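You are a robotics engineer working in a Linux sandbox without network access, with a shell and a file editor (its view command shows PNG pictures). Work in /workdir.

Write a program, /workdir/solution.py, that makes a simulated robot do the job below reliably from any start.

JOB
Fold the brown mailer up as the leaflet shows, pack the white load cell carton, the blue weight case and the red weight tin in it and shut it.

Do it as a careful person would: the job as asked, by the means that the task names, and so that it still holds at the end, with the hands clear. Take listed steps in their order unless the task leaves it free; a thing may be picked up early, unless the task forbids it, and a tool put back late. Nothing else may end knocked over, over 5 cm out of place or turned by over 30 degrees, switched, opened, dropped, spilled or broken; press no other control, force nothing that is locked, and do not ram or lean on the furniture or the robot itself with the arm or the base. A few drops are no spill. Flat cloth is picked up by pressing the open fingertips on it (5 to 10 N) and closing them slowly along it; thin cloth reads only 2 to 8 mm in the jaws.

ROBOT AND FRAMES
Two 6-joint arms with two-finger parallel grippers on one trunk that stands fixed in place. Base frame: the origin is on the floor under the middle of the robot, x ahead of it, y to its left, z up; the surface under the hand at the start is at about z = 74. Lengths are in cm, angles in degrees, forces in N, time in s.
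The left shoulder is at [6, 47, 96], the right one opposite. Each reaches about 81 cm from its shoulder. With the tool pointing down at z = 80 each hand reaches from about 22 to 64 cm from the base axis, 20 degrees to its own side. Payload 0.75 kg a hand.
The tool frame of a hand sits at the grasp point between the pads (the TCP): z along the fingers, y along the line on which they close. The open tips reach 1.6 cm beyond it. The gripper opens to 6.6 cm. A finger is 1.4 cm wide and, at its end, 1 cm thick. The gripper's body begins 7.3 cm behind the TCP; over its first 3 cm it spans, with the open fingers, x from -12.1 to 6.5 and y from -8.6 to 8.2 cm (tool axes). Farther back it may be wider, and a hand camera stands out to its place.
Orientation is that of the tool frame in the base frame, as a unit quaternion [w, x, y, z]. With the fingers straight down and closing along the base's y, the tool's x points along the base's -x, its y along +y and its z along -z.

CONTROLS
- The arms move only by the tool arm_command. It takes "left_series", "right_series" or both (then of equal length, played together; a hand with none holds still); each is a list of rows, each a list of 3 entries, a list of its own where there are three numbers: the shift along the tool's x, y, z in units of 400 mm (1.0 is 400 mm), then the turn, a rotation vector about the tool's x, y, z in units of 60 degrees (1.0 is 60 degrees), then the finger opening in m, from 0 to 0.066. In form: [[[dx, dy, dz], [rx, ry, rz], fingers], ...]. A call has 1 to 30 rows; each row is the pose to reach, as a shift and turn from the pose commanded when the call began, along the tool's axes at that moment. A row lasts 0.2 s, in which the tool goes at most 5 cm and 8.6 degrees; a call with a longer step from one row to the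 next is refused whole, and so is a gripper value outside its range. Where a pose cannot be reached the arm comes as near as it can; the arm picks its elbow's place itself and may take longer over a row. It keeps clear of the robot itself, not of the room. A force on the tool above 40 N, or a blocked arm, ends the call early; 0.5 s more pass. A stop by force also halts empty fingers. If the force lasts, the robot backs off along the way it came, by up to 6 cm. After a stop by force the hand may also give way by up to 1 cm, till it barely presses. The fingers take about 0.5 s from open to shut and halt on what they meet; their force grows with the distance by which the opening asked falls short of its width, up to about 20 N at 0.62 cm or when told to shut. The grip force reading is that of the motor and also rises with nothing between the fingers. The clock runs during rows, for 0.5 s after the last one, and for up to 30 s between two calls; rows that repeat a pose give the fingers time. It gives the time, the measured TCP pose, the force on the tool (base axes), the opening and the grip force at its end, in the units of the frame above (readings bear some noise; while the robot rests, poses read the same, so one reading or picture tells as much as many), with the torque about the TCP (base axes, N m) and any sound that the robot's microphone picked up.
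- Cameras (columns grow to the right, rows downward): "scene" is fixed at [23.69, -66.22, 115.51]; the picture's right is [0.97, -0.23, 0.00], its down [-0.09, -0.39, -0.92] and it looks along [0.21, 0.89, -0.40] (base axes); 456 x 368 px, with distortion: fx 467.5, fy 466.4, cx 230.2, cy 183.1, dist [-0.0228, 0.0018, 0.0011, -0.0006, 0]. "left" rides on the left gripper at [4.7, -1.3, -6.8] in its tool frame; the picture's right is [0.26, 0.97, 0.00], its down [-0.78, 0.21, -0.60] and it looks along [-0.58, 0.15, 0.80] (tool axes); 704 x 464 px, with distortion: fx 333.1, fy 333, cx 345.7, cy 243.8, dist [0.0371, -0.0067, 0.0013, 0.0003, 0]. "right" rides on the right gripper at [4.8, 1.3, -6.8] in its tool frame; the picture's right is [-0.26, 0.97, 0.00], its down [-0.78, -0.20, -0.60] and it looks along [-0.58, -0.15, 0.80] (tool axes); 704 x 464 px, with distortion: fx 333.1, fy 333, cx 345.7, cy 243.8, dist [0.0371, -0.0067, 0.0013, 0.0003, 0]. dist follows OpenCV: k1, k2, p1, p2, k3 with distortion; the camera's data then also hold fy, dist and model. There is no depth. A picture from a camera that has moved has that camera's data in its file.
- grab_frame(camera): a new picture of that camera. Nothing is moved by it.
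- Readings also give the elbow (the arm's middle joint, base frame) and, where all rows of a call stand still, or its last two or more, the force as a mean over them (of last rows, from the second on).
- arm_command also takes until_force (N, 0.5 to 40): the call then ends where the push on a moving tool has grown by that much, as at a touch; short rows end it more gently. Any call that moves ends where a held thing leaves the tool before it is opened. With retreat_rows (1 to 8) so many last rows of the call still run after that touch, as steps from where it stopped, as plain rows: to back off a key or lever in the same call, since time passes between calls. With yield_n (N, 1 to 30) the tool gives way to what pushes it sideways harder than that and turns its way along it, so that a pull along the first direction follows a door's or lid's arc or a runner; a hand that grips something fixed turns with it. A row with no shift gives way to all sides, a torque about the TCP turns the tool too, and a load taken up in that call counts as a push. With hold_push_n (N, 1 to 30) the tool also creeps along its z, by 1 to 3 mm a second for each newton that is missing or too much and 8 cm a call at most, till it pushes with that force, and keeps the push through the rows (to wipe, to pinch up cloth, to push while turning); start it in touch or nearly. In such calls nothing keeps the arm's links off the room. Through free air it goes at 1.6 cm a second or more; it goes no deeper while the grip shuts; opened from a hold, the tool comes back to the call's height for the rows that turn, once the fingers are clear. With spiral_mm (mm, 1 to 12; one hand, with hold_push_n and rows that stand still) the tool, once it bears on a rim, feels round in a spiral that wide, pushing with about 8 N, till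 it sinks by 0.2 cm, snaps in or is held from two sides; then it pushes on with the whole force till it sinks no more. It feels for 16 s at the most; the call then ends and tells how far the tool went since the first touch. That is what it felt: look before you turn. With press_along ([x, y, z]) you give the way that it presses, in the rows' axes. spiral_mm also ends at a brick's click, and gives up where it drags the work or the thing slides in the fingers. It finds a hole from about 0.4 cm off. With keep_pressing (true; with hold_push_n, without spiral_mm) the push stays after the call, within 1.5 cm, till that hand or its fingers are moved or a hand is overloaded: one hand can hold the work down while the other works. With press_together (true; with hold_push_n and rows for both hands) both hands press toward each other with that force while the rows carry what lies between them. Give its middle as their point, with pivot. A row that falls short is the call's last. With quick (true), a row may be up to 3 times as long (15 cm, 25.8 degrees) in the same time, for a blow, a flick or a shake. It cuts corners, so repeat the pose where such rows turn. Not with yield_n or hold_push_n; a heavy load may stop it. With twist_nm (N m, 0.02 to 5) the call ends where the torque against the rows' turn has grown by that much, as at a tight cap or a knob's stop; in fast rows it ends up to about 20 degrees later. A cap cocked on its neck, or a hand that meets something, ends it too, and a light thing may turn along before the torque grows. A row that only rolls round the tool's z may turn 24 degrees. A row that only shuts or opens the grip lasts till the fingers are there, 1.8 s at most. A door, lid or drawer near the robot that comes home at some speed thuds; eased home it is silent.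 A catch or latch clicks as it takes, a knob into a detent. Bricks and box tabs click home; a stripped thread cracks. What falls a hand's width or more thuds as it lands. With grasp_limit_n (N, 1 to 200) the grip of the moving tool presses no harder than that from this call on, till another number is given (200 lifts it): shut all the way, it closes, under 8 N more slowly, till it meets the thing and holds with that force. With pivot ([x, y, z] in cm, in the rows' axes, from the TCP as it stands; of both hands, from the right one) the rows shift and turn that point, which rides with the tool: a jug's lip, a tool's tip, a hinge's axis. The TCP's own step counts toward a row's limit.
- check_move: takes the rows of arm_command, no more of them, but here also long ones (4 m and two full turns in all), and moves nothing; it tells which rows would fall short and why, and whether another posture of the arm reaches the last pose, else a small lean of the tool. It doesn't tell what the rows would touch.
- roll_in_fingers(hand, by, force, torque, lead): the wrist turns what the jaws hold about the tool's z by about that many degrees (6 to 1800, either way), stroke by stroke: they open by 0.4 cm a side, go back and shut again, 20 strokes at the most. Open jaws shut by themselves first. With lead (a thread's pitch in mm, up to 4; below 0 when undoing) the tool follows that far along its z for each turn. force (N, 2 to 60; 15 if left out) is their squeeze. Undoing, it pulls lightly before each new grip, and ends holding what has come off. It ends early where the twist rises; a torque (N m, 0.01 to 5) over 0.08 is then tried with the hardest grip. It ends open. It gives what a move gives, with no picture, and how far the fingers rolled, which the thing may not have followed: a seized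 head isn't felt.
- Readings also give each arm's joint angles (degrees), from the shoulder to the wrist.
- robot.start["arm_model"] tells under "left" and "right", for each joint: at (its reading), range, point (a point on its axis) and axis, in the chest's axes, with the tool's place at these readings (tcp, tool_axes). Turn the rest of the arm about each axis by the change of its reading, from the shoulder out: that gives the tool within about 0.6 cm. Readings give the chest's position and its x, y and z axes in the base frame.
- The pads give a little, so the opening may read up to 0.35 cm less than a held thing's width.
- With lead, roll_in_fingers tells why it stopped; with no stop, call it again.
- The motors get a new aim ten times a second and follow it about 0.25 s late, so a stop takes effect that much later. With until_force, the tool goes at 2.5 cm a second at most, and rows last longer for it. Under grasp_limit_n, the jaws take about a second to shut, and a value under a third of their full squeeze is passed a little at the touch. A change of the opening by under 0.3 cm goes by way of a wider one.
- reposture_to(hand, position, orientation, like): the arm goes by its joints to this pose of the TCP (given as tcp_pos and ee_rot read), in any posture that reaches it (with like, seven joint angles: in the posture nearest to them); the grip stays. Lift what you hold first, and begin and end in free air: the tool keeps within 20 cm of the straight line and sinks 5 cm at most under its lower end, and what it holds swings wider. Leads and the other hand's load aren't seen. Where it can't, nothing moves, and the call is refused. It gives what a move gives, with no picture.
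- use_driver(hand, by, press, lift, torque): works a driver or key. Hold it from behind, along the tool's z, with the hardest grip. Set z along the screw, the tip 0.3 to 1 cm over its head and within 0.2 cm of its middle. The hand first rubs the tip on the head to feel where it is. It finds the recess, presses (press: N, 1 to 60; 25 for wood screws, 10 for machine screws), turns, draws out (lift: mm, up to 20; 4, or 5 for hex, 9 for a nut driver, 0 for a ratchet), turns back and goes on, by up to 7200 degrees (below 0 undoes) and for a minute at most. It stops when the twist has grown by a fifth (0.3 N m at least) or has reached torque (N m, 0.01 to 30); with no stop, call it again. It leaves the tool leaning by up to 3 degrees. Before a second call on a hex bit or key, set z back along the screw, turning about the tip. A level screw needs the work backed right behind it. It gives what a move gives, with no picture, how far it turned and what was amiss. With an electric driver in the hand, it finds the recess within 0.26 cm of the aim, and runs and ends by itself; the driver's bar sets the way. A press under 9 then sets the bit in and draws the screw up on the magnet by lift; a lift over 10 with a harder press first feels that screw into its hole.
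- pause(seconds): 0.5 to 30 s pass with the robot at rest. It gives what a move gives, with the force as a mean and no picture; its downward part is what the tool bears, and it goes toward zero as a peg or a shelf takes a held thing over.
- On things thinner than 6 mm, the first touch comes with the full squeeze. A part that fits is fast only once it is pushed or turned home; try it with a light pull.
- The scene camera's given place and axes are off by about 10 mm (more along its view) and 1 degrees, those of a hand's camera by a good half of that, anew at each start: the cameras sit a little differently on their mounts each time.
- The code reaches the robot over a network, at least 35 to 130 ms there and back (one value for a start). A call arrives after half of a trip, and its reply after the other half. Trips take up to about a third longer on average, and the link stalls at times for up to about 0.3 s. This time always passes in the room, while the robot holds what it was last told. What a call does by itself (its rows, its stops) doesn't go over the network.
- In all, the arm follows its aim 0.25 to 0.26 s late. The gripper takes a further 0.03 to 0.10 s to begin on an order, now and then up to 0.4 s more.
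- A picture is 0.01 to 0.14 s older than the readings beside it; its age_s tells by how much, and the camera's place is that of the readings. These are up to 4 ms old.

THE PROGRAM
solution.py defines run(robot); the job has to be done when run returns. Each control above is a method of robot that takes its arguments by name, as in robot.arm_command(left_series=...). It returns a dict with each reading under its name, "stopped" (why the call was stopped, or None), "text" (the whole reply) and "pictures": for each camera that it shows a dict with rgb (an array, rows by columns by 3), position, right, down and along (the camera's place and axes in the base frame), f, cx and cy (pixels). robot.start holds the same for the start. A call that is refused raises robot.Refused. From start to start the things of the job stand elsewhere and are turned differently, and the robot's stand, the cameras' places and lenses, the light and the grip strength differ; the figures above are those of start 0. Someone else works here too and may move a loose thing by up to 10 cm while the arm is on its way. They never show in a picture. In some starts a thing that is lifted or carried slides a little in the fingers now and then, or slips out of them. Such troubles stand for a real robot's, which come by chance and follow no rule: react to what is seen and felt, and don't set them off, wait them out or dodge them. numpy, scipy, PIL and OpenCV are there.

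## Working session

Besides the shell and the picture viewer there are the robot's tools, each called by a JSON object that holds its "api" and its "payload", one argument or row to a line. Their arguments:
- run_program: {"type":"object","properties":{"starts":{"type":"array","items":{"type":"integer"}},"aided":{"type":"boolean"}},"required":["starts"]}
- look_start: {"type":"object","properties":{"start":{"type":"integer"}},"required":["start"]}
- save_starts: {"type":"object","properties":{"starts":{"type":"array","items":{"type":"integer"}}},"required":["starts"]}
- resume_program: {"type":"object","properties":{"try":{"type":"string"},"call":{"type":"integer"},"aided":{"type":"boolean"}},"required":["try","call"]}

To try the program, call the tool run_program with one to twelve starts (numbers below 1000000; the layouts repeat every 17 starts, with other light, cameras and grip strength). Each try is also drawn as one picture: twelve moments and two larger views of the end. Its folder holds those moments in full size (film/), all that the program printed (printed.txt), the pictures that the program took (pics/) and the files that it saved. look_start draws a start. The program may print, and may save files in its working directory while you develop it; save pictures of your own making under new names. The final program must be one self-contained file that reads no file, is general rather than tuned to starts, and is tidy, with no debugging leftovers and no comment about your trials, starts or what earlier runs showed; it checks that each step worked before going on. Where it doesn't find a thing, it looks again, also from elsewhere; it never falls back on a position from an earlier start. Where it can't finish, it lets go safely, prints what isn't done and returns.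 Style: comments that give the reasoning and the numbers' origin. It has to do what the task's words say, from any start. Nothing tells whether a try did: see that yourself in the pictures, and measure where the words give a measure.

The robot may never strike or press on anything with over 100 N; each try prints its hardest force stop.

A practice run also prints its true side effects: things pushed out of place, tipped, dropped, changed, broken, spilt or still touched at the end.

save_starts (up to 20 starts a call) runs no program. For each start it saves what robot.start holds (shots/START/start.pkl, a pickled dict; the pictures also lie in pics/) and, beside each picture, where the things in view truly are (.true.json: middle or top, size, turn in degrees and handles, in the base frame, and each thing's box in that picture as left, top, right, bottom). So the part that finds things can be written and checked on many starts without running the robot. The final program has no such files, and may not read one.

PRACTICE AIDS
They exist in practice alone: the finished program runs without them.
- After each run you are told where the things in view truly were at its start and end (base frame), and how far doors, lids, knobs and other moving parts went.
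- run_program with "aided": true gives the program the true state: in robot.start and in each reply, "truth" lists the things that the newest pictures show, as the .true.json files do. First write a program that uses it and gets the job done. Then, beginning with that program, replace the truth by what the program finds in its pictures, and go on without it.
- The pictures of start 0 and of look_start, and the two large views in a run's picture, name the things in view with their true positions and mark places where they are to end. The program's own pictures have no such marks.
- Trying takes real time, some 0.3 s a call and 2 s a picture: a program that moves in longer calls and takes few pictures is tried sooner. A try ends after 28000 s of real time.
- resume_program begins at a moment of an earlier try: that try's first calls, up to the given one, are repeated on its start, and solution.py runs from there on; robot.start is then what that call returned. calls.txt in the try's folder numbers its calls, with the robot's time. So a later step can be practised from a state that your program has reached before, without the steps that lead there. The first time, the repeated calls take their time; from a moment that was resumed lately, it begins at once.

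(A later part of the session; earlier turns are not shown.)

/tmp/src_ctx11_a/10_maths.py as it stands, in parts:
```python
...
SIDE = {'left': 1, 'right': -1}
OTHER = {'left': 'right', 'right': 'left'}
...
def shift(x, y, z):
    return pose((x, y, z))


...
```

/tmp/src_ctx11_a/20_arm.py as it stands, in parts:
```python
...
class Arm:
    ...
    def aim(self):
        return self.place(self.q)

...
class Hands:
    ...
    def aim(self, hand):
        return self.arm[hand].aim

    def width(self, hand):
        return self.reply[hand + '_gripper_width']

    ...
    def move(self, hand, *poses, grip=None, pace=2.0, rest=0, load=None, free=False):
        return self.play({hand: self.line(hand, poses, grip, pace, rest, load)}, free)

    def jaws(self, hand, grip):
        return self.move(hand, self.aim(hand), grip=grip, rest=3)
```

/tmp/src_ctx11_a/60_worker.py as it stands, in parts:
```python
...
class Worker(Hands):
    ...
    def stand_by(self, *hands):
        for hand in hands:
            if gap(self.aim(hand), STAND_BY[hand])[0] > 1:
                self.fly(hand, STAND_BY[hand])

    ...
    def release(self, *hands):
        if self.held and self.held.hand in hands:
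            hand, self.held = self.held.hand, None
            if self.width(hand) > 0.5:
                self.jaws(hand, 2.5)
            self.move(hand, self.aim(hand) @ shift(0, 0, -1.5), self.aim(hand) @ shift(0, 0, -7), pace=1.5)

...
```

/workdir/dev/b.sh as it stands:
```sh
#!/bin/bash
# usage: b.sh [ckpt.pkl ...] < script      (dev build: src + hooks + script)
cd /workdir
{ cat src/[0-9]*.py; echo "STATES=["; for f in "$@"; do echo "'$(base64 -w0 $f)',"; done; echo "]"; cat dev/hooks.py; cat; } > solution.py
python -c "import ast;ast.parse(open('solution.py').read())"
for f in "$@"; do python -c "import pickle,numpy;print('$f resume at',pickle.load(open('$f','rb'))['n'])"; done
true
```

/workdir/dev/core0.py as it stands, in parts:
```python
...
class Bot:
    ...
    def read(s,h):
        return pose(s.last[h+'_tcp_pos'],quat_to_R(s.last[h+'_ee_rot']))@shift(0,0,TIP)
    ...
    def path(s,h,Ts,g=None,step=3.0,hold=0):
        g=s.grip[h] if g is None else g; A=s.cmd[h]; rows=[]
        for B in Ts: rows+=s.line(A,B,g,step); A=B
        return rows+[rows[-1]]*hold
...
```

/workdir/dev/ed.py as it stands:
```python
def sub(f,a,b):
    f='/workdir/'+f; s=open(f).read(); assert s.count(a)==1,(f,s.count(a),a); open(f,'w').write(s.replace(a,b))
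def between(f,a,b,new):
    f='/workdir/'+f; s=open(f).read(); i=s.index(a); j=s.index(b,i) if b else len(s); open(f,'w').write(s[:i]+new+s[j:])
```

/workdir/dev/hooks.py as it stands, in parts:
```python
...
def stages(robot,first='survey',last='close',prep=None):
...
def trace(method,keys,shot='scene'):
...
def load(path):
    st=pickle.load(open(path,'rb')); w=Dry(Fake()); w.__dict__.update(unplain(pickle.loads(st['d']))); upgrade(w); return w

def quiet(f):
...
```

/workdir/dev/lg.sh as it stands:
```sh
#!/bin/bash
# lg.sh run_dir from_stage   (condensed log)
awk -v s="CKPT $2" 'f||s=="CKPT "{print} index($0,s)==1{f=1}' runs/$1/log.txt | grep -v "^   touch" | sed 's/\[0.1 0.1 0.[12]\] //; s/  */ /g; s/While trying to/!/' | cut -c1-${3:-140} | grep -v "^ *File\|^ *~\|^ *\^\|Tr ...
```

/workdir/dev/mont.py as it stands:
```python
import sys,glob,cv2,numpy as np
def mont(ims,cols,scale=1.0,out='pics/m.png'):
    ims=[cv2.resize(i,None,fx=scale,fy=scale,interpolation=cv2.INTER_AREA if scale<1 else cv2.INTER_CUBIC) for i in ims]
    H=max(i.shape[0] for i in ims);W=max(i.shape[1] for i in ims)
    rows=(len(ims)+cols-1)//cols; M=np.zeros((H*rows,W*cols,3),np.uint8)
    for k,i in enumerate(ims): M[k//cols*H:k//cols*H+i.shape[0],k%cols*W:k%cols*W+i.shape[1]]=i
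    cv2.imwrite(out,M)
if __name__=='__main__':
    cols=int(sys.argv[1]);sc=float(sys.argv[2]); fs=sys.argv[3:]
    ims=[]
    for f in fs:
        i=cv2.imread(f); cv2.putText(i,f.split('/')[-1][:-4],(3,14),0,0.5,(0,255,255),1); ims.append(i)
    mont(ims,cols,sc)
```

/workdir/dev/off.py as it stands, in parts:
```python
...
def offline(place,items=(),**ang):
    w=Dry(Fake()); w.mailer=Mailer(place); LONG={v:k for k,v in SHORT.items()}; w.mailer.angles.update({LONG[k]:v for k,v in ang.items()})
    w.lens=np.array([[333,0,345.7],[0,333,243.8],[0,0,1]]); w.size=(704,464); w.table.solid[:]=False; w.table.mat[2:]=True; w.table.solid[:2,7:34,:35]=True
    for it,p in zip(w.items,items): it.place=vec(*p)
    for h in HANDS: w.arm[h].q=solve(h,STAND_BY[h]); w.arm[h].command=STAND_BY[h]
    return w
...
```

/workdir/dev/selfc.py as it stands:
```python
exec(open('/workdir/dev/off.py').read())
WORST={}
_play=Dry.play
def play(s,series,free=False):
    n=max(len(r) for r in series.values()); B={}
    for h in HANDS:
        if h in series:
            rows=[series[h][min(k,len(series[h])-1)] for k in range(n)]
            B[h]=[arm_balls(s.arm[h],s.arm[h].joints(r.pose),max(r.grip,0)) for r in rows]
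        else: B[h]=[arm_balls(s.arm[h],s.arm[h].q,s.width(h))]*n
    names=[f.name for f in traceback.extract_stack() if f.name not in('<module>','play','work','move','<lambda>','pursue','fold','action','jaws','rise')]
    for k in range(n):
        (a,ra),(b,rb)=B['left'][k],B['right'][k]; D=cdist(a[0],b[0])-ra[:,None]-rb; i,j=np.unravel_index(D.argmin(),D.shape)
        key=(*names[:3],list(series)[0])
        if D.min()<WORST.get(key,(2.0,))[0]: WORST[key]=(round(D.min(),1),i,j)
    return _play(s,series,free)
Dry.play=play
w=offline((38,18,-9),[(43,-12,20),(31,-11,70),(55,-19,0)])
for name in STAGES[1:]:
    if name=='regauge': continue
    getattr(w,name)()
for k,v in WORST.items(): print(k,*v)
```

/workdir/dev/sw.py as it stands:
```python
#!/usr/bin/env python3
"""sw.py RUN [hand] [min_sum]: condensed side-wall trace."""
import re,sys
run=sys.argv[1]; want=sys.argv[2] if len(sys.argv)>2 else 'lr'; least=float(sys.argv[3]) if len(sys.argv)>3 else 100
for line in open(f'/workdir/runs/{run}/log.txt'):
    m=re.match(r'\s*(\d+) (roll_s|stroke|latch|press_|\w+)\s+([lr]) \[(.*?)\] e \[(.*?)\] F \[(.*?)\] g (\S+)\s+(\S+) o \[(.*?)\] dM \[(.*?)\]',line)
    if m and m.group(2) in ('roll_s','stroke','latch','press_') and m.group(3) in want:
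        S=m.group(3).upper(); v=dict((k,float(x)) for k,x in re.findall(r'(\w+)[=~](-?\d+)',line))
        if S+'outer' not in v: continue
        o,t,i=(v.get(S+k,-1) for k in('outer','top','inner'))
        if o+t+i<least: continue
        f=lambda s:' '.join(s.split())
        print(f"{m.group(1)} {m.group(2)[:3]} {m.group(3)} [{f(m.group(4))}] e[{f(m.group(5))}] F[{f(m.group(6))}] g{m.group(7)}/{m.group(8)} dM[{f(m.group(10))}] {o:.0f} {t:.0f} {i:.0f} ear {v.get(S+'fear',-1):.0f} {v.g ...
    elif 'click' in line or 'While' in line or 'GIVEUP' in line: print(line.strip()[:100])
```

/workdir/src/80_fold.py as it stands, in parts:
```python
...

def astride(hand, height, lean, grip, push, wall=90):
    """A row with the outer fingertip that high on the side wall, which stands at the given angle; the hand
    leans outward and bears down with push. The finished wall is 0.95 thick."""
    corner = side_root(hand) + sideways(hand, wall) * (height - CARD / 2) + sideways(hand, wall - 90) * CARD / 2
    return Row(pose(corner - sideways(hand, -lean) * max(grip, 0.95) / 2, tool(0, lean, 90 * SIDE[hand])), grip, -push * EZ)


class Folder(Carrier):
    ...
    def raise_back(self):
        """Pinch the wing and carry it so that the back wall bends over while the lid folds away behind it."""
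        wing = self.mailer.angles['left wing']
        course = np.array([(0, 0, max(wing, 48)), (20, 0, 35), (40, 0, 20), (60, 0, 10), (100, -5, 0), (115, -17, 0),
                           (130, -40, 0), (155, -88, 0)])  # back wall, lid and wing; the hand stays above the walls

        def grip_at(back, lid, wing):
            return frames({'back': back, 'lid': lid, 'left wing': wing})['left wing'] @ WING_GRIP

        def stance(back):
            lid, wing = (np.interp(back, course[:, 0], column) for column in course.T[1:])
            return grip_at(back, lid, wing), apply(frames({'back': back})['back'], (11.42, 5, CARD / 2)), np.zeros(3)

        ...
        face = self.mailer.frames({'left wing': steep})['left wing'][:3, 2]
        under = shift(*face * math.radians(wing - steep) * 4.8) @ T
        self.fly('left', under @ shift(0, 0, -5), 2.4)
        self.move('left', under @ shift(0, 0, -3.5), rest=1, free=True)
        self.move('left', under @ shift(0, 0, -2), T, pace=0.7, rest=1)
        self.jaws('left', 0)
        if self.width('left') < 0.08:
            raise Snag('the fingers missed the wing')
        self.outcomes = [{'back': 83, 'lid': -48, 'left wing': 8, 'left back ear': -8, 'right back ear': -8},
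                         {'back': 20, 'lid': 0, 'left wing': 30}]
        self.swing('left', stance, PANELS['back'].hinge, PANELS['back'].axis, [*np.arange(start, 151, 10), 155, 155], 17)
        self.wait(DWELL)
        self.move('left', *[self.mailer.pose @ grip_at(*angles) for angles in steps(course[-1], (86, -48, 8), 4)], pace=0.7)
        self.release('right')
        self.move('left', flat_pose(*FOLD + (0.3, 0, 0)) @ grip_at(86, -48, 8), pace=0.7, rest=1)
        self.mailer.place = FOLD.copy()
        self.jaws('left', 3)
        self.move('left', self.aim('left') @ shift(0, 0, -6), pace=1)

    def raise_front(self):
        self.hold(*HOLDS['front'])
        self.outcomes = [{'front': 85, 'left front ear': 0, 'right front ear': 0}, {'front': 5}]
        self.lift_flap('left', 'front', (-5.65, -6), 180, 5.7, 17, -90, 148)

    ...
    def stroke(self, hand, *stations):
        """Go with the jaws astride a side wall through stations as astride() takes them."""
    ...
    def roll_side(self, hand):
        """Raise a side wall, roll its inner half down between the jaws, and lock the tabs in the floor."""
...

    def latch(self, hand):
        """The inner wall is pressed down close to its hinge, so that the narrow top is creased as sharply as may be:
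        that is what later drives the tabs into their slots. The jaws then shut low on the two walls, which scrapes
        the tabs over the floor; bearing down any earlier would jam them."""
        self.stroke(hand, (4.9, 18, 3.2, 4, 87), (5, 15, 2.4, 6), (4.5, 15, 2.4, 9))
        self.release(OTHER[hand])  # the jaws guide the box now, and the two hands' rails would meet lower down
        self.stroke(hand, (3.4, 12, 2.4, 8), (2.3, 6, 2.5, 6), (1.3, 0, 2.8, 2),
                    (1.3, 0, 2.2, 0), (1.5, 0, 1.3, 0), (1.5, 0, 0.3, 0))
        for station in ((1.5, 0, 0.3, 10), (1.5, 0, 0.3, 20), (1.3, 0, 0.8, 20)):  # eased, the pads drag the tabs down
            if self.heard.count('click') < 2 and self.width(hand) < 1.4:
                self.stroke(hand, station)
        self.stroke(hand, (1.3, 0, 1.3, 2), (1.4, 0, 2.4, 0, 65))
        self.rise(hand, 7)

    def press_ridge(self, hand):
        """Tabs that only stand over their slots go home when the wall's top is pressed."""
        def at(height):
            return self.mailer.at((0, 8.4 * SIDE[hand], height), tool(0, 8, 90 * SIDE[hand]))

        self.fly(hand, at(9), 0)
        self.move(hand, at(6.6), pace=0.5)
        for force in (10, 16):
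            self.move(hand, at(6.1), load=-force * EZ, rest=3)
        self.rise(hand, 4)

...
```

```bash
cd /workdir; sed -i 's/astride(/straddle(/g' src/80_fold.py; grep -n "def sideways\|def side_root\|def straddle\|def stroke\|def expect_side" src/*.py; python3 dev/selfc.py 2>&1 | grep -v "room\|touch\|carry"
cat > /tmp/t.py <<'EOF'
exec(open('/workdir/dev/off.py').read())
for hand in ('right','left'):
  for o in (46,52,60):
    ang=dict(front=85,back=82,lid=-46,Lwing=11,Lfear=89,Lbear=89,Rfear=89,Rbear=88)
    if hand=='left': ang.update(Router=90,Rtop=84,Rinner=96,front=90,back=90)
    S=hand[0].upper(); ang.update({S+'outer':o,S+'top':55,S+'inner':55})
    w=offline((42.8,6.0,1),[(43,-22,20),(31,-21,70),(55,-19,0)],**ang); w.roll_side(hand); print(hand,o,'ok')
EOF
python3 /tmp/t.py | grep -v touch
```

```text
src/80_fold.py:19:def sideways(hand, angle):
src/80_fold.py:24:def side_root(hand):
src/80_fold.py:28:def straddle(hand, height, lean, grip, push, wall=90):
src/80_fold.py:293:    def stroke(self, hand, *stations):
src/80_fold.py:305:    def expect_side(self, hand):
     tight fly left -0.7 raise_back
     tight fly left 0.2 press_ridge
('sides', 'roll_side', 'latch', 'left') 0.8 3 7
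('sides', 'look', 'best_view', 'left') 0.8 8 7
right 46 ok
right 52 ok
right 60 ok
left 46 ok
left 52 ok
left 60 ok
```

```bash
cd /workdir; python3 - <<'EOF'
exec(open('/workdir/dev/ed.py').read())
sub('src/80_fold.py',"self.release(OTHER[hand])  # the jaws guide","self.stand_by(OTHER[hand])  # the jaws guide")
EOF
python3 dev/selfc.py 2>&1 | grep -v "room\|touch\|carry"
dev/b.sh runs/065_start16/ck_ears.pkl <<'EOF'
trace('roll_side','Router Rtop Rinner Rfear Rbear Louter Ltop Linner Lfear Lbear',shot='scene')
run=quiet(lambda robot: stages(robot,'sides','sides'))
EOF
```

```text
     tight fly left -0.7 raise_back
runs/065_start16/ck_ears.pkl resume at 326
```

{"api": "resume_program", "payload": {
  "try": "065_start16",
  "call": 326,
  "aided": true
}}

```text
start 16: the program ran to its end; ended at 1160 s after 110 calls; force stops 0; side effects: none; picture: runs/066_start16/film.png
truly, at the start (base frame, cm): brown mailer middle [37.3, 21.1, 74.1], turned -69.0 degrees; white load cell carton middle [58.6, -10.7, 74.8], turned 112.0 degrees; brown mailer inside top [37.6, 21.2, 74.3], turned -69.0 degrees; blue weight case middle [34.4, -8.9, 74.8], turned -28.0 degrees; red weight tin middle [42.5, -17.6, 74.8], turned -76.0 degrees; brown mailer back wall middle [45.3, 24.1, 74.1], turned to -0.0 degrees (shut 90.0, open 0.0); brown mailer left back ear middle [41.3, 34.3, 74.1], turned to 0.0 degrees (shut 90.0, open 0.0); brown mailer lid middle [53.1, 27.0, 74.1], turned to -0.0 degrees (shut 90.0, open 0.0); brown mailer left lid wing middle [49.8, 36.3, 74.1], turned to 0.0 degrees (shut 90.0, open 0.0); brown mailer left outer wall middle [33.1, 32.1, 74.1], turned to -0.0 degrees (shut 90.0, open 0.0); brown mailer left wall top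 middle [32.0, 35.1, 74.1], turned to 0.0 degrees (shut 90.0, open 0.0); brown mailer right back ear middle [49.0, 13.8, 74.1], turned to 0.0 degrees (shut 90.0, open 0.0); brown mailer left inner wall middle [30.9, 38.1, 74.1], turned to 0.0 degrees (shut 90.0, open 0.0); brown mailer right lid wing middle [56.7, 17.9, 74.1], turned to 0.0 degrees (shut 90.0, open 0.0); brown mailer front wall middle [29.3, 18.1, 74.1], turned to 0.0 degrees (shut 90.0, open 0.0); brown mailer tuck flap middle [60.6, 29.8, 74.1], turned to -0.0 degrees (shut 90.0, open 0.0)
truly, at the end (base frame, cm): brown mailer middle [40.7, 4.6, 74.1], turned -91.0 degrees; white load cell carton middle [54.7, -18.9, 74.8], turned 63.0 degrees; brown mailer inside top [41.1, 4.6, 74.3], turned -91.0 degrees; blue weight case middle [59.3, -27.6, 74.8], turned 30.0 degrees; red weight tin middle [42.8, -23.2, 74.8], turned -85.0 degrees; brown mailer left lid wing middle [52.3, 14.2, 83.0], turned to 11.1 degrees (shut 90.0, open 0.0); brown mailer left back ear middle [44.7, 13.6, 77.4], turned to 76.8 degrees (shut 90.0, open 0.0); brown mailer left front ear middle [37.2, 13.4, 77.2], turned to 83.4 degrees (shut 90.0, open 0.0); brown mailer left wall top middle [40.8, 19.6, 74.2], turned to 0.6 degrees (shut 90.0, open 0.0); brown mailer left outer wall middle [40.8, 16.3, 74.2], turned to 0.8 degrees (shut 90.0, open 0.0); brown mailer left inner wall middle [40.9, 22.7, 74.3], turned to 0.4 degrees (shut 90.0, open 0.0); brown mailer lid middle [52.3, 4.4, 82.6], turned to -46.2 degrees (shut 90.0, open 0.0); brown mailer back wall middle [47.0, 4.5, 77.0], turned to 77.1 degrees (shut 90.0, open 0.0); brown mailer right inner wall middle [40.5, -5.3, 80.7], turned to 70.1 degrees (shut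 90.0, open 0.0); brown mailer front wall middle [34.6, 4.6, 77.0], turned to 81.9 degrees (shut 90.0, open 0.0); brown mailer right wall top middle [40.5, -7.8, 79.1], turned to 31.4 degrees (shut 90.0, open 0.0)
truly, parts that move: brown mailer back wall turns from 90 (shut) to 0 (open) degrees: -0 at the start, -0.1 to 147.8 on the way, 77.1 at the end; brown mailer left back ear turns from 90 (shut) to 0 (open) degrees: 0 at the start, -31.7 to 142.7 on the way, 76.8 at the end; brown mailer lid turns from 90 (shut) to 0 (open) degrees: -0 at the start, -46.4 to 5 on the way, -46.2 at the end; brown mailer left lid wing turns from 90 (shut) to 0 (open) degrees: 0 at the start, -5.1 to 97.9 on the way, 11.1 at the end; brown mailer left outer wall turns from 90 (shut) to 0 (open) degrees: -0 at the start, -0 to 1.1 on the way, 0.8 at the end; brown mailer left wall top turns from 90 (shut) to 0 (open) degrees: 0 at the start, 0 to 0.7 on the way, 0.6 at the end; brown mailer right back ear turns from 90 (shut) to 0 (open) degrees: 0 at the start, -31.7 to 148.4 on the way, 85.9 at the end; brown mailer left inner wall turns from 90 (shut) to 0 (open) degrees: 0 at the start, 0 to 0.5 on the way, 0.4 at the end
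GiveUp: could not lock the right wall

real 647 pic time 41
```

```bash
cd /workdir; dev/sw.py 066_start16 r 150 | cut -d' ' -f1,2,4-30| sed 's/ fb.*//' | head -50; grep -c . runs/066_start16/log.txt
```

```text
777 str [0.2 -7.9 5.6] e[0.2 -0.2 0.2] F[7 8 2] g3.25/1 dM[0.5 -0.2 0.6] 85 75 19 ear 90 90
778 str [0.1 -8. 5.3] e[0.1 -0.2 0.] F[-5 -5 10] g2.52/6 dM[0.5 -0.2 0.6] 88 71 35 ear 90 93
780 str [-0.1 -8.2 4.1] e[-0.1 -0.4 -0.7] F[4 5 7] g2.42/2 dM[0.5 -0.2 0.6] 88 64 79 ear 90 89
787 str [-0.1 -8.6 2.7] e[-0.1 -0.8 -1.] F[-5 -4 4] g2.4/1 dM[0.5 -0.9 1.6] 89 62 94 ear 89 89
789 str [-0. -8.4 1.7] e[-0. -0.7 -0.7] F[-5 -6 3] g2.86/1 dM[0.7 -1. 0.6] 89 60 96 ear 89 89
791 str [0.1 -7.8 1.1] e[0.1 -0.2 -0.2] F[-7 -9 3] g2.87/2 dM[0.9 -0.3 -0.4] 90 60 98 ear 90 91
792 str [0.1 -7.9 1.5] e[0.1 0. 0.2] F[10 12 0] g2.53/1 dM[0.8 -0.3 -0.4] 89 60 102 ear 90 89
794 str [-0. -8.2 1.6] e[0. 0. 0.] F[-4 -5 0] g1.62/1 dM[0.7 -0.2 -0.4] 90 61 110 ear 90 89
796 str [-0. -8.3 1.1] e[-0. 0. -0.4] F[0 3 2] g1.58/1 dM[0.7 -0.2 0.6] 90 60 112 ear 90 90
802 str [-0.1 -8.4 1.2] e[-0.1 0.1 -0.3] F[7 9 -3] g0.88/16 dM[0.7 -0.1 0.6] 90 63 117 ear 90 90
803 str [-0.1 -8.5 1.1] e[-0.1 -0. -0.4] F[8 11 5] g0.88/16 dM[0.6 -0.1 -0.4] 90 63 117 ear 90 90
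805 str [-0.1 -8.5 1.1] e[-0.1 -0.1 -0.4] F[8 9 13] g0.89/16 dM[0.7 -0.2 -0.4] 90 63 117 ear 90 90
806 str [-0.4 -9. 0.1] e[-0.4 -0.5 -1.2] F[4 6 21] g0.94/8 dM[0.5 -0.6 -0.4] 90 64 115 ear 90 90
808 str [-0.1 -8.7 0.5] e[-0.1 -0.3 -0.8] F[-4 -5 1] g1.1/1 dM[0.9 -0.4 -0.4] 90 63 115 ear 90 90
810 str [-0.1 -8.4 0.8] e[-0.1 -0.1 -0.4] F[-9 -10 1] g2.48/0 dM[0.9 -0.7 -0.4] 90 57 107 ear 90 89
812 lat [0. -8.2 7.9] e[0. 0.1 -0.3] F[2 2 -4] g2.19/1 dM[-0.4 -0.8 3.6] 90 54 110 ear 89 89
While trying lock the right wall: the mailer cannot be made out.
While trying lock the right wall: the mailer has moved.
1128 rol [-0.1 -10.1 5.4] e[-0.1 -0. 0.2] F[-4 -3 3] g6.59/0 dM[0.3 -0. 0.3] 52 39 69 ear 88 86
1130 str [0.1 -9.5 6.] e[0.1 0. 0.1] F[0 -1 -3] g6.0/0 dM[0.3 -0. 0.3] 56 39 69 ear 88 86
1131 str [0.1 -8.6 6.5] e[0.1 -0.1 0.1] F[0 0 -5] g6.0/0 dM[0.3 -0. 0.3] 67 39 69 ear 88 86
1133 str [0.2 -8. 6.3] e[0.2 -0.2 0.1] F[-5 -5 2] g5.05/0 dM[0.2 -0. 0.3] 77 38 69 ear 88 86
1135 str [0.3 -7.5 5.9] e[0.3 -0.2 0.] F[-4 -4 2] g3.97/1 dM[0.2 -0. 0.3] 86 38 69 ear 89 88
1136 str [0.1 -7.9 5.1] e[0.1 -0.3 -0.2] F[-5 -5 4] g3.25/2 dM[0.2 -0. 0.3] 82 31 82 ear 89 91
1138 str [0.1 -8. 5.1] e[0.1 -0.2 -0.2] F[-3 -2 5] g2.76/10 dM[0.2 -0. 0.3] 84 12 106 ear 89 88
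1140 str [0.2 -7.9 4.9] e[0.2 -0.1 0.1] F[0 2 14] g2.56/12 dM[0.2 -0. 0.3] 86 7 114 ear 89 88
1146 str [0.4 -7.7 4.2] e[0.4 0.1 0.5] F[-6 -6 3] g2.38/0 dM[0.4 0.1 2.3] 88 41 98 ear 89 89
1148 str [0.4 -7.4 3.4] e[0.4 0.4 1.] F[-6 -7 2] g2.38/3 dM[0.7 0.4 0.3] 89 45 105 ear 89 89
1150 str [0.7 -6.7 2.8] e[0.7 0.8 1.5] F[-5 -7 2] g2.63/2 dM[0.9 0.9 0.3] 89 46 105 ear 89 89
While trying lock the right wall: the right wall does not roll in.
77
```

```bash
cd /workdir; python3 - <<'EOF'
import pickle,glob,os
top={'065_start0':94,'065_start2':80,'065_start4':99,'065_start6':80,'065_start8':81,'065_start10':89,'065_start13':98,'065_start14':95,'065_start15':95,'065_start16':70,'063_start3':72,'063_start11':72,'063_start1':0,'063_start5':0,'063_start7':0,'063_start9':0}
for r,t in top.items():
    out=[]
    for st in ('back_wall','front_wall','ears','sides'):
        f=f'runs/{r}/ck_{st}.pkl'
        if os.path.exists(f):
            a=pickle.load(open(f,'rb'))['ang']; out.append(f"{st[:5]} b{a['back']:.0f} f{a['front']:.0f}"+(f" lid{a['lid']:.0f} ears {[round(a[k]) for k in ('left back ear','left front ear','right back ear','right front ear')]}" if st=='ears' else ''))
    print(r,t,' | '.join(out))
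EOF
grep -h "back wall turns" runs/065_start*/printed.txt | head -3; ls runs/066_start16/pics | tail -12 | tr '\n' ' '
```

```text
065_start0 94 back_ b84 f1 | front b84 f87 | ears b83 f82 lid-59 ears [90, 87, 86, 90]
065_start2 80 back_ b82 f1 | front b83 f86 | ears b81 f81 lid-48 ears [89, 88, 87, 90] | sides b84 f84
065_start4 99 back_ b81 f1 | front b85 f87 | ears b86 f81 lid-53 ears [88, 88, 86, 90]
065_start6 80 back_ b83 f1 | front b86 f86 | ears b82 f80 lid-49 ears [90, 88, 85, 89] | sides b84 f84
065_start8 81 back_ b80 f1 | front b81 f87 | ears b80 f82 lid-45 ears [88, 86, 87, 90] | sides b84 f84
065_start10 89 back_ b83 f1 | front b83 f86 | ears b82 f83 lid-48 ears [88, 87, 84, 89] | sides b85 f85
065_start13 98 back_ b79 f1 | front b80 f87 | ears b84 f84 lid-47 ears [91, 87, 87, 89] | sides b87 f86
065_start14 95 back_ b83 f1 | front b84 f85 | ears b82 f83 lid-48 ears [88, 87, 85, 89] | sides b86 f86
065_start15 95 back_ b81 f1 | front b84 f87 | ears b85 f84 lid-50 ears [89, 88, 86, 89]
065_start16 70 back_ b80 f1 | front b80 f85 | ears b78 f82 lid-44 ears [88, 87, 88, 87]
063_start3 72 back_ b78 f1 | front b78 f86 | ears b77 f81 lid-43 ears [88, 88, 90, 89]
063_start11 72 back_ b81 f1 | front b81 f85 | ears b78 f84 lid-44 ears [89, 87, 87, 88]
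063_start1 0 back_ b81 f1 | front b82 f87 | ears b83 f84 lid-47 ears [90, 88, 88, 88] | sides b86 f86
063_start5 0 back_ b80 f1 | front b83 f86 | ears b82 f84 lid-48 ears [88, 86, 86, 89] | sides b86 f86
063_start7 0 back_ b82 f1 | front b83 f86 | ears b82 f82 lid-47 ears [86, 84, 85, 90] | sides b86 f86
063_start9 0 back_ b82 f1 | front b83 f86 | ears b82 f82 lid-49 ears [89, 87, 85, 90] | sides b85 f85
458_scene.json 458_scene.png 465_right.json 465_right.png 466_scene.json 466_scene.png 468_right.json 468_right.png 469_scene.json 469_scene.png 489_right.json 489_right.png 
```

```bash
cd /workdir; grep "look" runs/065_start4/log.txt | sed -n '8,22p' | cut -c1-150
```

```text
   443 #214 look l [0.88] [0.1 0.1 0.2] [41.6  5.5 -0.4] [-0.   0.1  0.6] 
   502 #233 look l [0.87] [0.1 0.1 0.2] [41.5  5.5 -0.2] [0.  0.1 0.8] Lbear 26/88
   550 #247 look l [0.85] [0.1 0.1 0.2] [41.6  5.6 -0.3] [0.1 0.2 0.7] Lbear 82/88
   601 #263 look l [0.85] [0.1 0.1 0.2] [41.6  5.6 -0.3] [0.  0.2 0.7] Lfear 93/89
   622 #271 look r [0.79] [0.1 0.1 0.2] [41.5  5.5 -0.5] [0.  0.3 0.5] 
   681 #290 look r [0.87] [0.1 0.1 0.2] [41.7  5.8  1.8] [-0.1  0.4  0.8] Rbear 90/86
   731 #306 look r [0.95] [0.1 0.1 0.2] [41.7  5.7  1.9] [-0.1  0.3  0.9] Rfear 88/90
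   804 #349 look r [0.8] [0.1 0.1 0.2] [42.1  5.1  4. ] [-0.1  0.3  1. ] Lfear 92/78 Router 52 Rtop 43 Rinner 68/56
   821 #358 look r [0.86] [0.1 0.1 0.2] [42.3  5.1  4. ] [-0.   0.4  1. ] Lfear 92/74
   825 #361 look r [0.78] [0.1 0.1 0.2] [42.3  5.1  3.9] [0.  0.4 0.9] Lfear 92/74 Router 51(2) Rinner 69/56
   864 #381 look ll [0.83, 0.84] [0.1 0.1 0.2] [42.7  4.9  4.8] [0.1 0.2 0.8] Router 52/51 Rtop 58/42 Rinner 97/56
   890 #390 look r [0.69] [0.1 0.1 0.2] [42.7  5.   4.3] [0.1 0.3 0.3] Lfear 92/72
   903 #395 look rr [0.64, 0.65, 0.8] [0.1 0.1 0.1] [42.5  4.9  4.4] [-0.1  0.3  0.4] Lfear 87/72 Router 52(0)
   936 #414 look l [0.88] [0.1 0.1 0.2] [42.8  4.7  4.7] [0.1 0.1 0.7] Router 57/52 Rtop 58/42 Rinner 90/56
   961 #423 look r [0.83] [0.1 0.1 0.2] [42.9  4.7  4.5] [-0.   0.3  0.5] Lfear 87/72
```

```bash
cd /workdir; cat src/85_lid.py | sed -n 55,175p; sed -n 1,14p src/70_carry.py
```

```text
        for a, b in zip(course, course[1:]):
            if not self.move(hand, *[stance(key, grip) for key in steps(a, b, 11)], pace=1, rest=1):
                raise Snag(f'the {name} flap slipped out of the fingers')
            if b[2]:
                self.wait(b[2])
        if place is not None:
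            self.move(hand, flat_pose(*place) @ inv(self.mailer.pose) @ self.aim(hand), pace=0.5, rest=1)
            self.mailer.place = place.copy()
        self.jaws(hand, 3)
        self.move(hand, self.aim(hand) @ shift(0, 0, -5), pace=1.2)

    # The flaps are left at about 70 degrees: they then spring against the walls, and that holds the lid shut.
    def crease_tuck(self):
        grips = [pose((25.8, -5.2, CARD / 2), turn(EZ * skew) @ tool(180, 90, -90)) for skew in (10, 15, 20, 30)]
        self.crease('right', 'tuck', grips, [(50, -48, 0), (120, -40, DWELL), (74, -44, 0)])

    def crease_wing(self, hand):
        lid = self.mailer.angles['lid']
        self.crease(hand, hand + ' wing', wing_grips(hand, (5, 9, 12, 15, 19, 23)),
                    [(50, lid, 0), (120, lid + 4, DWELL), (72, lid + 4, 0)])

    def raise_lid(self):
        """Stand the lid up by its left wing, which also serves to move the box to where it is shut."""
        course = [(70, 26, DWELL)] * int(self.mailer.angles['lid'] < -5) + [(70, max(8, self.mailer.angles['lid']), 0)]
        self.crease('left', 'left wing', wing_grips('left', (36, 40, 45, 52)), course, SHUT)

    def follow(self, rows_of, course, count=8):
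        """Play, for each hand, the rows that its function makes of the keys along the course."""
        for a, b in zip(course, course[1:]):
            for _ in range(2):
                if self.play({hand: [row(*key) for key in steps(a, b, count)] for hand, row in rows_of.items()}):
                    break
                a = b

    def best_variant(self, hand, row, variants, course):
        keys = [course[0], *(key for a, b in zip(course, course[1:]) for key in steps(a, b, 2))]
        variant = self.roomiest(hand, variants, [(lambda variant, key=key: row(*key, variant).pose, 4, {'lid': key[0]})
                                                 for key in keys])
        return lambda *key: row(*key, variant)

    def lower_wings(self):
        """Each hand squeezes a wing under the lid, and both swing the lid down till the walls hold the wings."""
        def rows(hand):
            def row(lid, inset, grip, roll, slack, force, variant):
                s = SIDE[hand]
                F = self.mailer.frames({'lid': lid})['lid'] @ shift(19, s * 7.7, CARD / 2 - slack)
                tilt = np.interp(lid, (0, 65), (abs(variant), 15))
                return Row(astride(F, EY * s, EX, grip, roll, tilt, inset, np.sign(variant)), grip, -force * s * F[:3, 1])
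            return self.best_variant(hand, row, (35, -35, 45, -45, 55, -55), course)

        def key(wing, lid, slack, force):
            return lid, *squeeze(wing, 3.3, 62, slack), 62, slack, force

        start, inset = self.mailer.angles['lid'], squeeze(118, 3.3, 62, 0)[0]
        loose = key(min(self.mailer.angles[name] for name in WINGS) - 7, start, 0.5, 0)
        course = [np.subtract(loose, (0, 2.5, 0, 0, 0, 0)), loose, key(80, start, 0.4, 1.5), key(100, start, 0.2, 1.5),
                  *[key(118, max(start, lid), 0, 1.5) for lid in (start + 2, 25, 45, 66)], (66, inset, 4.3, 28, 0, 0)]
        self.stand_by(*HANDS)
        rows_of = {}
        for hand in HANDS:
            rows_of[hand] = rows(hand)
            self.fly(hand, *rows_of[hand](*course[0])[:2])
        self.outcomes = [{'lid': 46, **dict.fromkeys(WINGS, 87)}, {'lid': 20, **dict.fromkeys(WINGS, 72)}]
        self.follow(rows_of, course)
        self.move('right', shift(0, -8, 6) @ self.aim('right'))
        # Held down for a while, the lid's crease sets far enough for the wings to stay between the walls.
        down = [(lid, inset, 4.3, roll, 0, 0) for lid, roll in ((66, 28), (70, 8), (80, 3), (52, 3), (40, 3))]
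        self.follow({'left': rows_of['left']}, down[:3], 10)
        self.wait(30)
        self.follow({'left': rows_of['left']}, down[2:], 10)
        self.move('left', shift(0, 3, 4) @ self.aim('left'))

    def shut(self):
        """The left hand backs the box up; the right squeezes the tuck flap under the lid and steers it in."""
        def row(lid, inset, grip, roll, slack, force, press, variant):
            F = self.mailer.frames({'lid': lid})['lid'] @ shift(22.35, -1.5, CARD / 2 - slack)
            return Row(astride(F, EX, -EY, grip, roll, abs(variant), inset, np.sign(variant)), grip,
                       -force * F[:3, 0] - press * EZ)

        def key(tuck, lid, slack, force):
            return lid, *squeeze(tuck, 3, 55, slack), 55, slack, force, 0

        self.stand_by('right')
        wall = turn(EY * (90 - self.mailer.angles['back']))
        T = self.mailer.at(vec(5.8, -1.2, 0) + wall @ vec(0.64, 0, 3.2), wall @ turn(EX * -33) @ tool(0, 24, 0))
        self.fly('left', shift(2, 0, 3) @ T, 6)
        self.move('left', shift(0.6, 0, 0) @ T, pace=1, free=True)
        self.move('left', T, pace=0.3, rest=1)
        start, inset = self.mailer.angles['lid'], squeeze(108, 3, 55, 0)[0]
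        loose = key(self.mailer.angles['tuck'] - 11, start, 0.6, 0)
        high = np.clip(start, 48, 58)  # up to here the flap swings in over the front wall
        course = [np.subtract(loose, (0, 2.5, 0, 0, 0, 0, 0)), loose, key(80, max(start, 48), 0.4, 2.5),
                  key(100, high, 0.2, 2.5), key(112, high + 2, 0, 2.5), key(110, 62, 0, 2.5), key(108, 74, 0, 2.5),
                  (78, inset, 4.3, 25, 0, 0, 1), (86, inset, 4.3, -5, 0, 0, 2), (94, inset, 4.3, -8, 0, 0, 6)]
        right = self.best_variant('right', row, (17, 10, 24, -17, -10, -24), course)
        self.fly('right', *right(*course[0])[:2])
        self.outcomes = [{'lid': 95, 'tuck': 83}, {'lid': 70, 'tuck': 72}, {'lid': 46, 'tuck': 72}]
        self.follow({'right': right}, course)
        self.wait(DWELL)
        self.rise('right', 6, 0.5)
        self.move('left', shift(2, 0, 4) @ self.aim('left'))

    def press_lid(self):
        """Press the lid home with a fingertip. Returns whether it lay level between the walls then."""
        hand = 'left' if self.mailer.place[1] > 0 else 'right'
        R = tool(0, 8, 110 * SIDE[hand])
        T = self.mailer.at((-3.3, 0, 5.8 + support(R, EZ)), R)
        self.stand_by(OTHER[hand])
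        self.fly(hand, shift(0, 0, 4.5) @ T, 0)
        self.outcomes = [{'lid': 95}, {'lid': 70}]
        self.move(hand, shift(0, 0, 0.5) @ T, pace=0.6)
        self.move(hand, T, pace=0.2, rest=3, load=-7 * EZ)
        level = self.tip(hand)[2, 3] < T[2, 3] + 0.4
        self.wait(DWELL)
        self.rise(hand, 5, 0.5)
        return level


# ---------------------------------------------------------------------------------------------- carrying

# Where the mailer is worked on: short of the table's far side while it is flat, then clear of the near edge,
# then where both hands reach into it and round its lid, and last where the left hand reaches behind it.
WORK, FOLD, PACK, SHUT = vec(35.8, 7, 0), vec(41.5, 6.5, 0), vec(33.7, -0.5, 0), vec(35.8, 3, 5)
MIDDLE = vec(36, -3)  # both hands reach this spot with ease
LOCKED_WALL = {hand: {f'{hand} {part}': angle for part, angle in (
    ('outer', 90), ('top', 82), ('inner', 97), ('front ear', 90), ('back ear', 90))} for hand in HANDS}
OPEN_BOX = {'front': 85, 'back': 85, 'lid': -48, **LOCKED_WALL['left'], **LOCKED_WALL['right']}


class Carrier(Worker):
```

```bash
cd /workdir; python3 - <<'EOF'
exec(open('/workdir/dev/ed.py').read())
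f='src/80_fold.py'
between(f,"    def latch(self, hand):","    def press_ridge(self, hand):",'''    def latch(self, hand):
        """Push the inner wall down and shut the jaws low on the two walls, which scrapes the tabs over the floor to
        their slots; bearing down any earlier would jam them. Then bear down, and ease the grip so that the pads
        slide and drag the tabs in."""
        self.stroke(hand, (4.3, 15, 3.7, 4, 88))
        self.stand_by(OTHER[hand])  # the jaws guide the box now, and lower down the two hands' rails would meet
        self.stroke(hand, (3.6, 12, 3.6, 4, 90), (2.5, 6, 3.5, 3, 91), (1.5, 0, 3.2, 1), (1.4, 0, 2.3, 0),
                    (1.6, 0, 1.3, 0), (1.6, 0, 0.3, 0))
        for station in ((1.6, 0, 0.3, 10), (1.6, 0, 0.3, 20), (1.4, 0, 0.8, 20)):
            if self.heard.count('click') < 2 and self.width(hand) < 1.4:
                self.stroke(hand, station)
        self.stroke(hand, (1.4, 0, 1.3, 2))
        self.jaws(hand, 6.6)  # wide, or a wall that springs back would lift the box with the hand
        self.move(hand, shift(0, SIDE[hand], 8) @ self.aim(hand), pace=1.2)

''')
sub(f,'''                           (130, -40, 0), (155, -88, 0)])''','''                           (130, -40, 0), (155, -80, 0), (165, -92, 0)])''')
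sub(f,"[*np.arange(start, 151, 10), 155, 155], 17)","[*np.arange(start, 161, 10), 165, 165], 17)")
sub(f,"180, 5.7, 17, -90, 148)","180, 5.7, 17, -90, 152)")
sub(f,"{'back': 83, 'lid': -48, 'left wing': 8, 'left back ear': -8, 'right back ear': -8}","{'back': 86, 'lid': -48, 'left wing': 8, 'left back ear': -25, 'right back ear': -25}")
EOF
python3 dev/selfc.py 2>&1 | grep -v "room\|touch\|carry"; grep -h "look.*back [0-9]" runs/065_start*/log.txt | grep -o "Lbear.*" | head -12; cat src/55_table.py | sed -n 50,125p
```

```text
     tight fly left -0.7 raise_back
('front_wall', 'raise_front', 'lift_flap', 'left') 2.0 7 7
Lbear -40 Lwing 11/11 Rbear -12/-40
Lbear -19/-37 Lwing 10/10 Rbear -37/-37
Lbear -15/-25 Lwing 11/11 Rbear -25/-25
Lbear -37/-38 Lwing 8/11 Rbear -26
Lbear -39 Lwing 12/11 Rbear -21/-38
Lbear -21/-20 Lwing 7/9 Rbear -20/-20
Lbear -36 Lwing 10/10 Rbear -30/-36
Lbear -38 Lwing 13/11 Rbear -25/-38
Lbear -42/-41 Lwing 11/10 Rbear -14/-41
Lbear -28/-26 Lwing 10/10 Rbear -21

    def cargo(self, grip):
        """Balls that cover it, in the frame of the tips that hold it."""
        centres = apply(inv(grip.pose), np.c_[self.outline[::3] * 0.8, np.full(12, ITEM_HEIGHT / 2)])
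        return [np.c_[centres, np.full(12, 1.0)]]

    def candidates(self, view):
        """The places of all blobs in the view that have this item's colour and size, each with its misfit."""
        mask = cv2.morphologyEx((getattr(view, self.colour) > 0.5).astype(np.uint8), cv2.MORPH_CLOSE, np.ones((3, 3)))
        prism = self.prism(self.level + 0.1, self.level + ITEM_HEIGHT)
        for contour in cv2.findContours(mask, cv2.RETR_LIST, cv2.CHAIN_APPROX_SIMPLE)[0]:
            hull = cv2.convexHull(contour)
            footprint = view.ground(hull[:, 0], TABLE + self.level + ITEM_HEIGHT * 0.7)[:, :2].astype(np.float32)
            distance = np.linalg.norm(np.r_[footprint.mean(0), TABLE] - view.camera[:3, 3])
            if distance > 55 or not 0.55 < cv2.contourArea(footprint) / (self.length * self.width) < 2:
                continue
            # All three have a white top or label, which tape rolls and spacers lack.
            inside = cv2.fillConvexPoly(np.zeros_like(mask), hull, 1)
            if view.white[inside > 0].mean() < (0.75 if self.colour == 'white' else 0.12):
                continue
            if self.colour == 'white' and (view.red + view.blue)[cv2.dilate(inside, np.ones((7, 7))) > 0].mean() > 0.08:
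                continue
            centre, sides, angle = cv2.minAreaRect(footprint)
            extents = (hull[:, 0] @ BEARINGS.T).max(0) + 0.5

            def misfits(place):
                reach = (view.project(apply(flat_pose(*place), prism)) @ BEARINGS.T).max(0)
                return (reach - extents) * distance / view.lens[0, 0]

            fit = least_squares(misfits, (*centre, angle + 90 * (sides[0] < sides[1])), loss='soft_l1', f_scale=0.2,
                                x_scale=(1, 1, 15))
            yield math.sqrt((fit.fun ** 2).mean()), fit.x

    def locate(self, views):
        """Take the place that fits best; a true sighting fits to 0.3 cm. Returns whether there was one."""
        found = [pair for view in views for pair in self.candidates(view) if pair[0] < 0.3]
        if found:
            self.place = min(found, key=lambda pair: pair[0])[1]
        return bool(found)


class Table:
    """Whatever else stands on the table: a block of cells that count as solid until a camera sees through them."""

    LOW, HIGH, LEVELS = (20, -62), (66, 62), (0.5, 2.0, 3.5, 5.0, 6.5)

    def __init__(self):
        self.cells = np.stack(np.meshgrid(*map(np.arange, self.LOW, self.HIGH), indexing='ij'), -1)
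        self.mat = np.zeros(self.cells.shape[:2], bool)
        self.solid = np.ones((len(self.LEVELS), *self.mat.shape), bool)

    def carve(self, view):
        """Free the cells through which the view shows the mat, as far as it is sharp enough for small parts."""
        clear = cv2.erode(cv2.dilate(view.mat, np.ones((3, 3))), np.ones((9, 9)))  # grain goes, small parts grow
        near = np.linalg.norm(self.cells - view.camera[:2, 3], axis=-1) < 42
        self.mat |= view.level(view.mat, self.LOW, self.HIGH, 1) > 0.9
        for solid, z in zip(self.solid, self.LEVELS):
            solid &= ~near | (view.level(clear, self.LOW, self.HIGH, 1, TABLE + z) < 0.9)

    def vacate(self, points):
        """Free the cells under a thing that is kept track of by itself."""
        self.solid[:, cKDTree(points[:, :2]).query(self.cells)[0] < 2.5] = False

    @property
    def edge(self):
        """The x of the mat's near edge."""
        return self.LOW[0] + np.argmax(self.mat.sum(1) > 25)

    def points(self):
        standing = np.logical_and.accumulate(self.solid) & (self.cells[..., 0] > self.edge + 1)
        return np.vstack([np.c_[self.cells[solid], np.full(solid.sum(), TABLE + z)]
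                          for solid, z in zip(standing, self.LEVELS)])
```

```bash
cd /workdir
for r in 20 0 2; do dev/lg.sh 065_start$r "" 200 | head -8; done; ls runs/065_start20/pics | grep png | tr '\n' ' '
```

```text
mailer [ 49.28 14.47 124.41] 12 2 edge 27 white [57. -3.4 39.7] err[1.2 0.5] blue None red [ 50.9 -19.6 159.4] err[0.2 0. ]
CKPT survey 107 t 260 pics 46 cpu 56
! find the blue weight case: the blue weight case is nowhere to be seen.
! find the blue weight case: the blue weight case is nowhere to be seen.
GIVEUP could not find the blue weight case
real 325
mailer [38.62 17.85 -8.71] 12 1 edge 22 white [ 43.5 -12.3 107.3] err[ 0.2 -0. ] blue None red [ 55.2 -19.5 16.1] err[ 0.3 -0.1]
CKPT survey 45 t 107 pics 17 cpu 13
! find the blue weight case: the blue weight case is nowhere to be seen.
 found [ 31.7 -10.7 150.9] err[0.3 0. ] red [ 55.2
 carry white right lean 0 skew 0 w 3.4 [ 43.5 -12.3 107.3] -> [ 45.5 -21.5] 30
 found [ 45.5 -21.6 29.9] err[ 0.3 -0.1] blue [ 3
 carry blue right lean 24 skew 0 w 5.6 [ 31.7 -10.7 150.9] -> [ 59. -27.5] -150
 found [ 31.9 -10.6 147.4] err[0.5 0.1] red [ 55.2
mailer [ 35.62 30.54 -15.44] 12 1 edge 22 white [57.4 8. 70.1] err[ 0.1 -0. ] blue None red [43.7 -1.4 48.6] err[0.2 0. ]
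CKPT survey 44 t 101 pics 17 cpu 13
! find the blue weight case: the blue weight case is nowhere to be seen.
 found [28.7 -8.8 27.9] err[0.1 0. ] red [43.7 -1.
 carry white left lean 24 skew 28 w 3.4 [57.4 8. 70.1] -> [59. 43.] 150
 found [ 58.6 43. 175.5] err[-0.1 -0.2] blue [28
 carry blue right lean 36 skew 0 w 4.4 [28.7 -8.8 27.9] -> [ 57.5 -23. ] 180
 found [28.7 -8.8 27.4] err[0.1 0. ] red [43.7 -1.
000_left.png 000_right.png 000_scene.png 006_left.png 008_left.png 012_right.png 015_right.png 017_right.png 022_left.png 026_left.png 029_left.png 033_left.png 036_left.png 038_left.png 043_right.png 045_right.png 049_right.png 052_right.png 055_right.png 057_right.png 060_right.png 063_right.png 066_right.png 068_right.png 071_right.png 073_right.png 078_left.png 080_left.png 084_right.png 086_right.png 088_right.png 092_left.png 094_left.png 097_left.png 100_left.png 102_left.png 105_left.png 109_right.png 111_right.png 115_right.png 117_right.png 120_right.png 122_right.png 124_right.png 126_right.png 129_right.png 131_right.png 134_right.png 136_right.png 138_right.png 140_right.png 143_left.png 145_left.png 147_right.png 149_right.png 151_left.png 153_left.png 155_right.png 158_right.png 160_left.png 162_left.png 164_right.png 166_right.png 168_left.png 170_left.png 
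```

```bash
cd /workdir; grep -n "self.blue\|self.red\|self.white\|self.mat\b\|self.card" -B1 -A1 src/50_vision.py | head -60; sed -n '/^class View/,/def /p' src/50_vision.py | head -5; sed -n '/def find(self/,/^    def [a-z_]*(self.*):$/p' src/70_carry.py; python3 dev/mont.py 2 0.8 runs/065_start20/pics/{012_right,015_right,120_right,124_right}.png
```

```text
72-        warm, red = warm - mat_warm, r - g - mat_warm / 2
73:        self.card = ramp(warm, 0.14, 0.42) * (red > 0.17 * warm - 0.1 * (warm < 0.42)) * (red < 0.72 * warm)
74:        self.card *= self.light > 12
75:        self.mat = ((green > 0.55 * mat_green) & (abs(warm) < 0.2) & (red < -0.05)).astype(np.float32)
76:        self.red = ramp(red, 0.3, 0.6) * (red > 0.72 * warm)
77:        self.blue = ramp(-warm, 0.35, 0.7) * (b - g > 0.15)
78:        grey = (1 - self.mat) * (abs(warm) < 0.22) * (abs(green) < 0.2)
79:        self.white = (grey * ramp(self.light / mat_light, 0.6, 0.8)).astype(np.float32)
80:        self.dark = np.maximum(grey - self.white, self.light <= 12).astype(np.float32)  # the robot, mostly
81-        # Evidence for the mailer's silhouette; the robot may hide anything, so it counts neither way.
82:        self.evidence = self.card - self.mat - self.white
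83-        self.coarse = cv2.resize(self.evidence, (self.size[0] // 2, self.size[1] // 2), interpolation=cv2.INTER_AREA)
class View(Eye):
    """A hand camera's picture, freed of distortion and sorted into colours.

    Ratios of the colour channels keep their value in shade, so the classes are cut in their logarithms:
    red to blue is 0.4 to 0.9 on the card and under 0.2 on the green mat, the grey robot and white things.
    def find(self, item):
        """Look where it was last seen, then round about (it may have been moved 10 cm), then all over the table.

        The box's walls hide what lies in it from any camera that is not straight above it.
        """
        def glances():
            box = [(self.mailer.place, 4)] * 2 * int(self.mailer.angles['front'] > 45)
            if item.place is not None:
                yield from box * int(np.linalg.norm(item.place[:2] - self.mailer.place[:2]) < 8)
                yield from [(item.place[:2] + step, 25) for step in ((0, 0), (-6, -9), (6, 9))]
            yield from box + [((x, y), 25) for y in (-12, 12, -34, 36) for x in (38, 52)]

        for spot, tilt in glances():
            if self.spot(item, self.glance(spot, distances=(26, 38), tilt=tilt)):
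                return
        item.place = None
        raise Snag(f'the {item.name} is nowhere to be seen')

    def spot(self, item, view):
```

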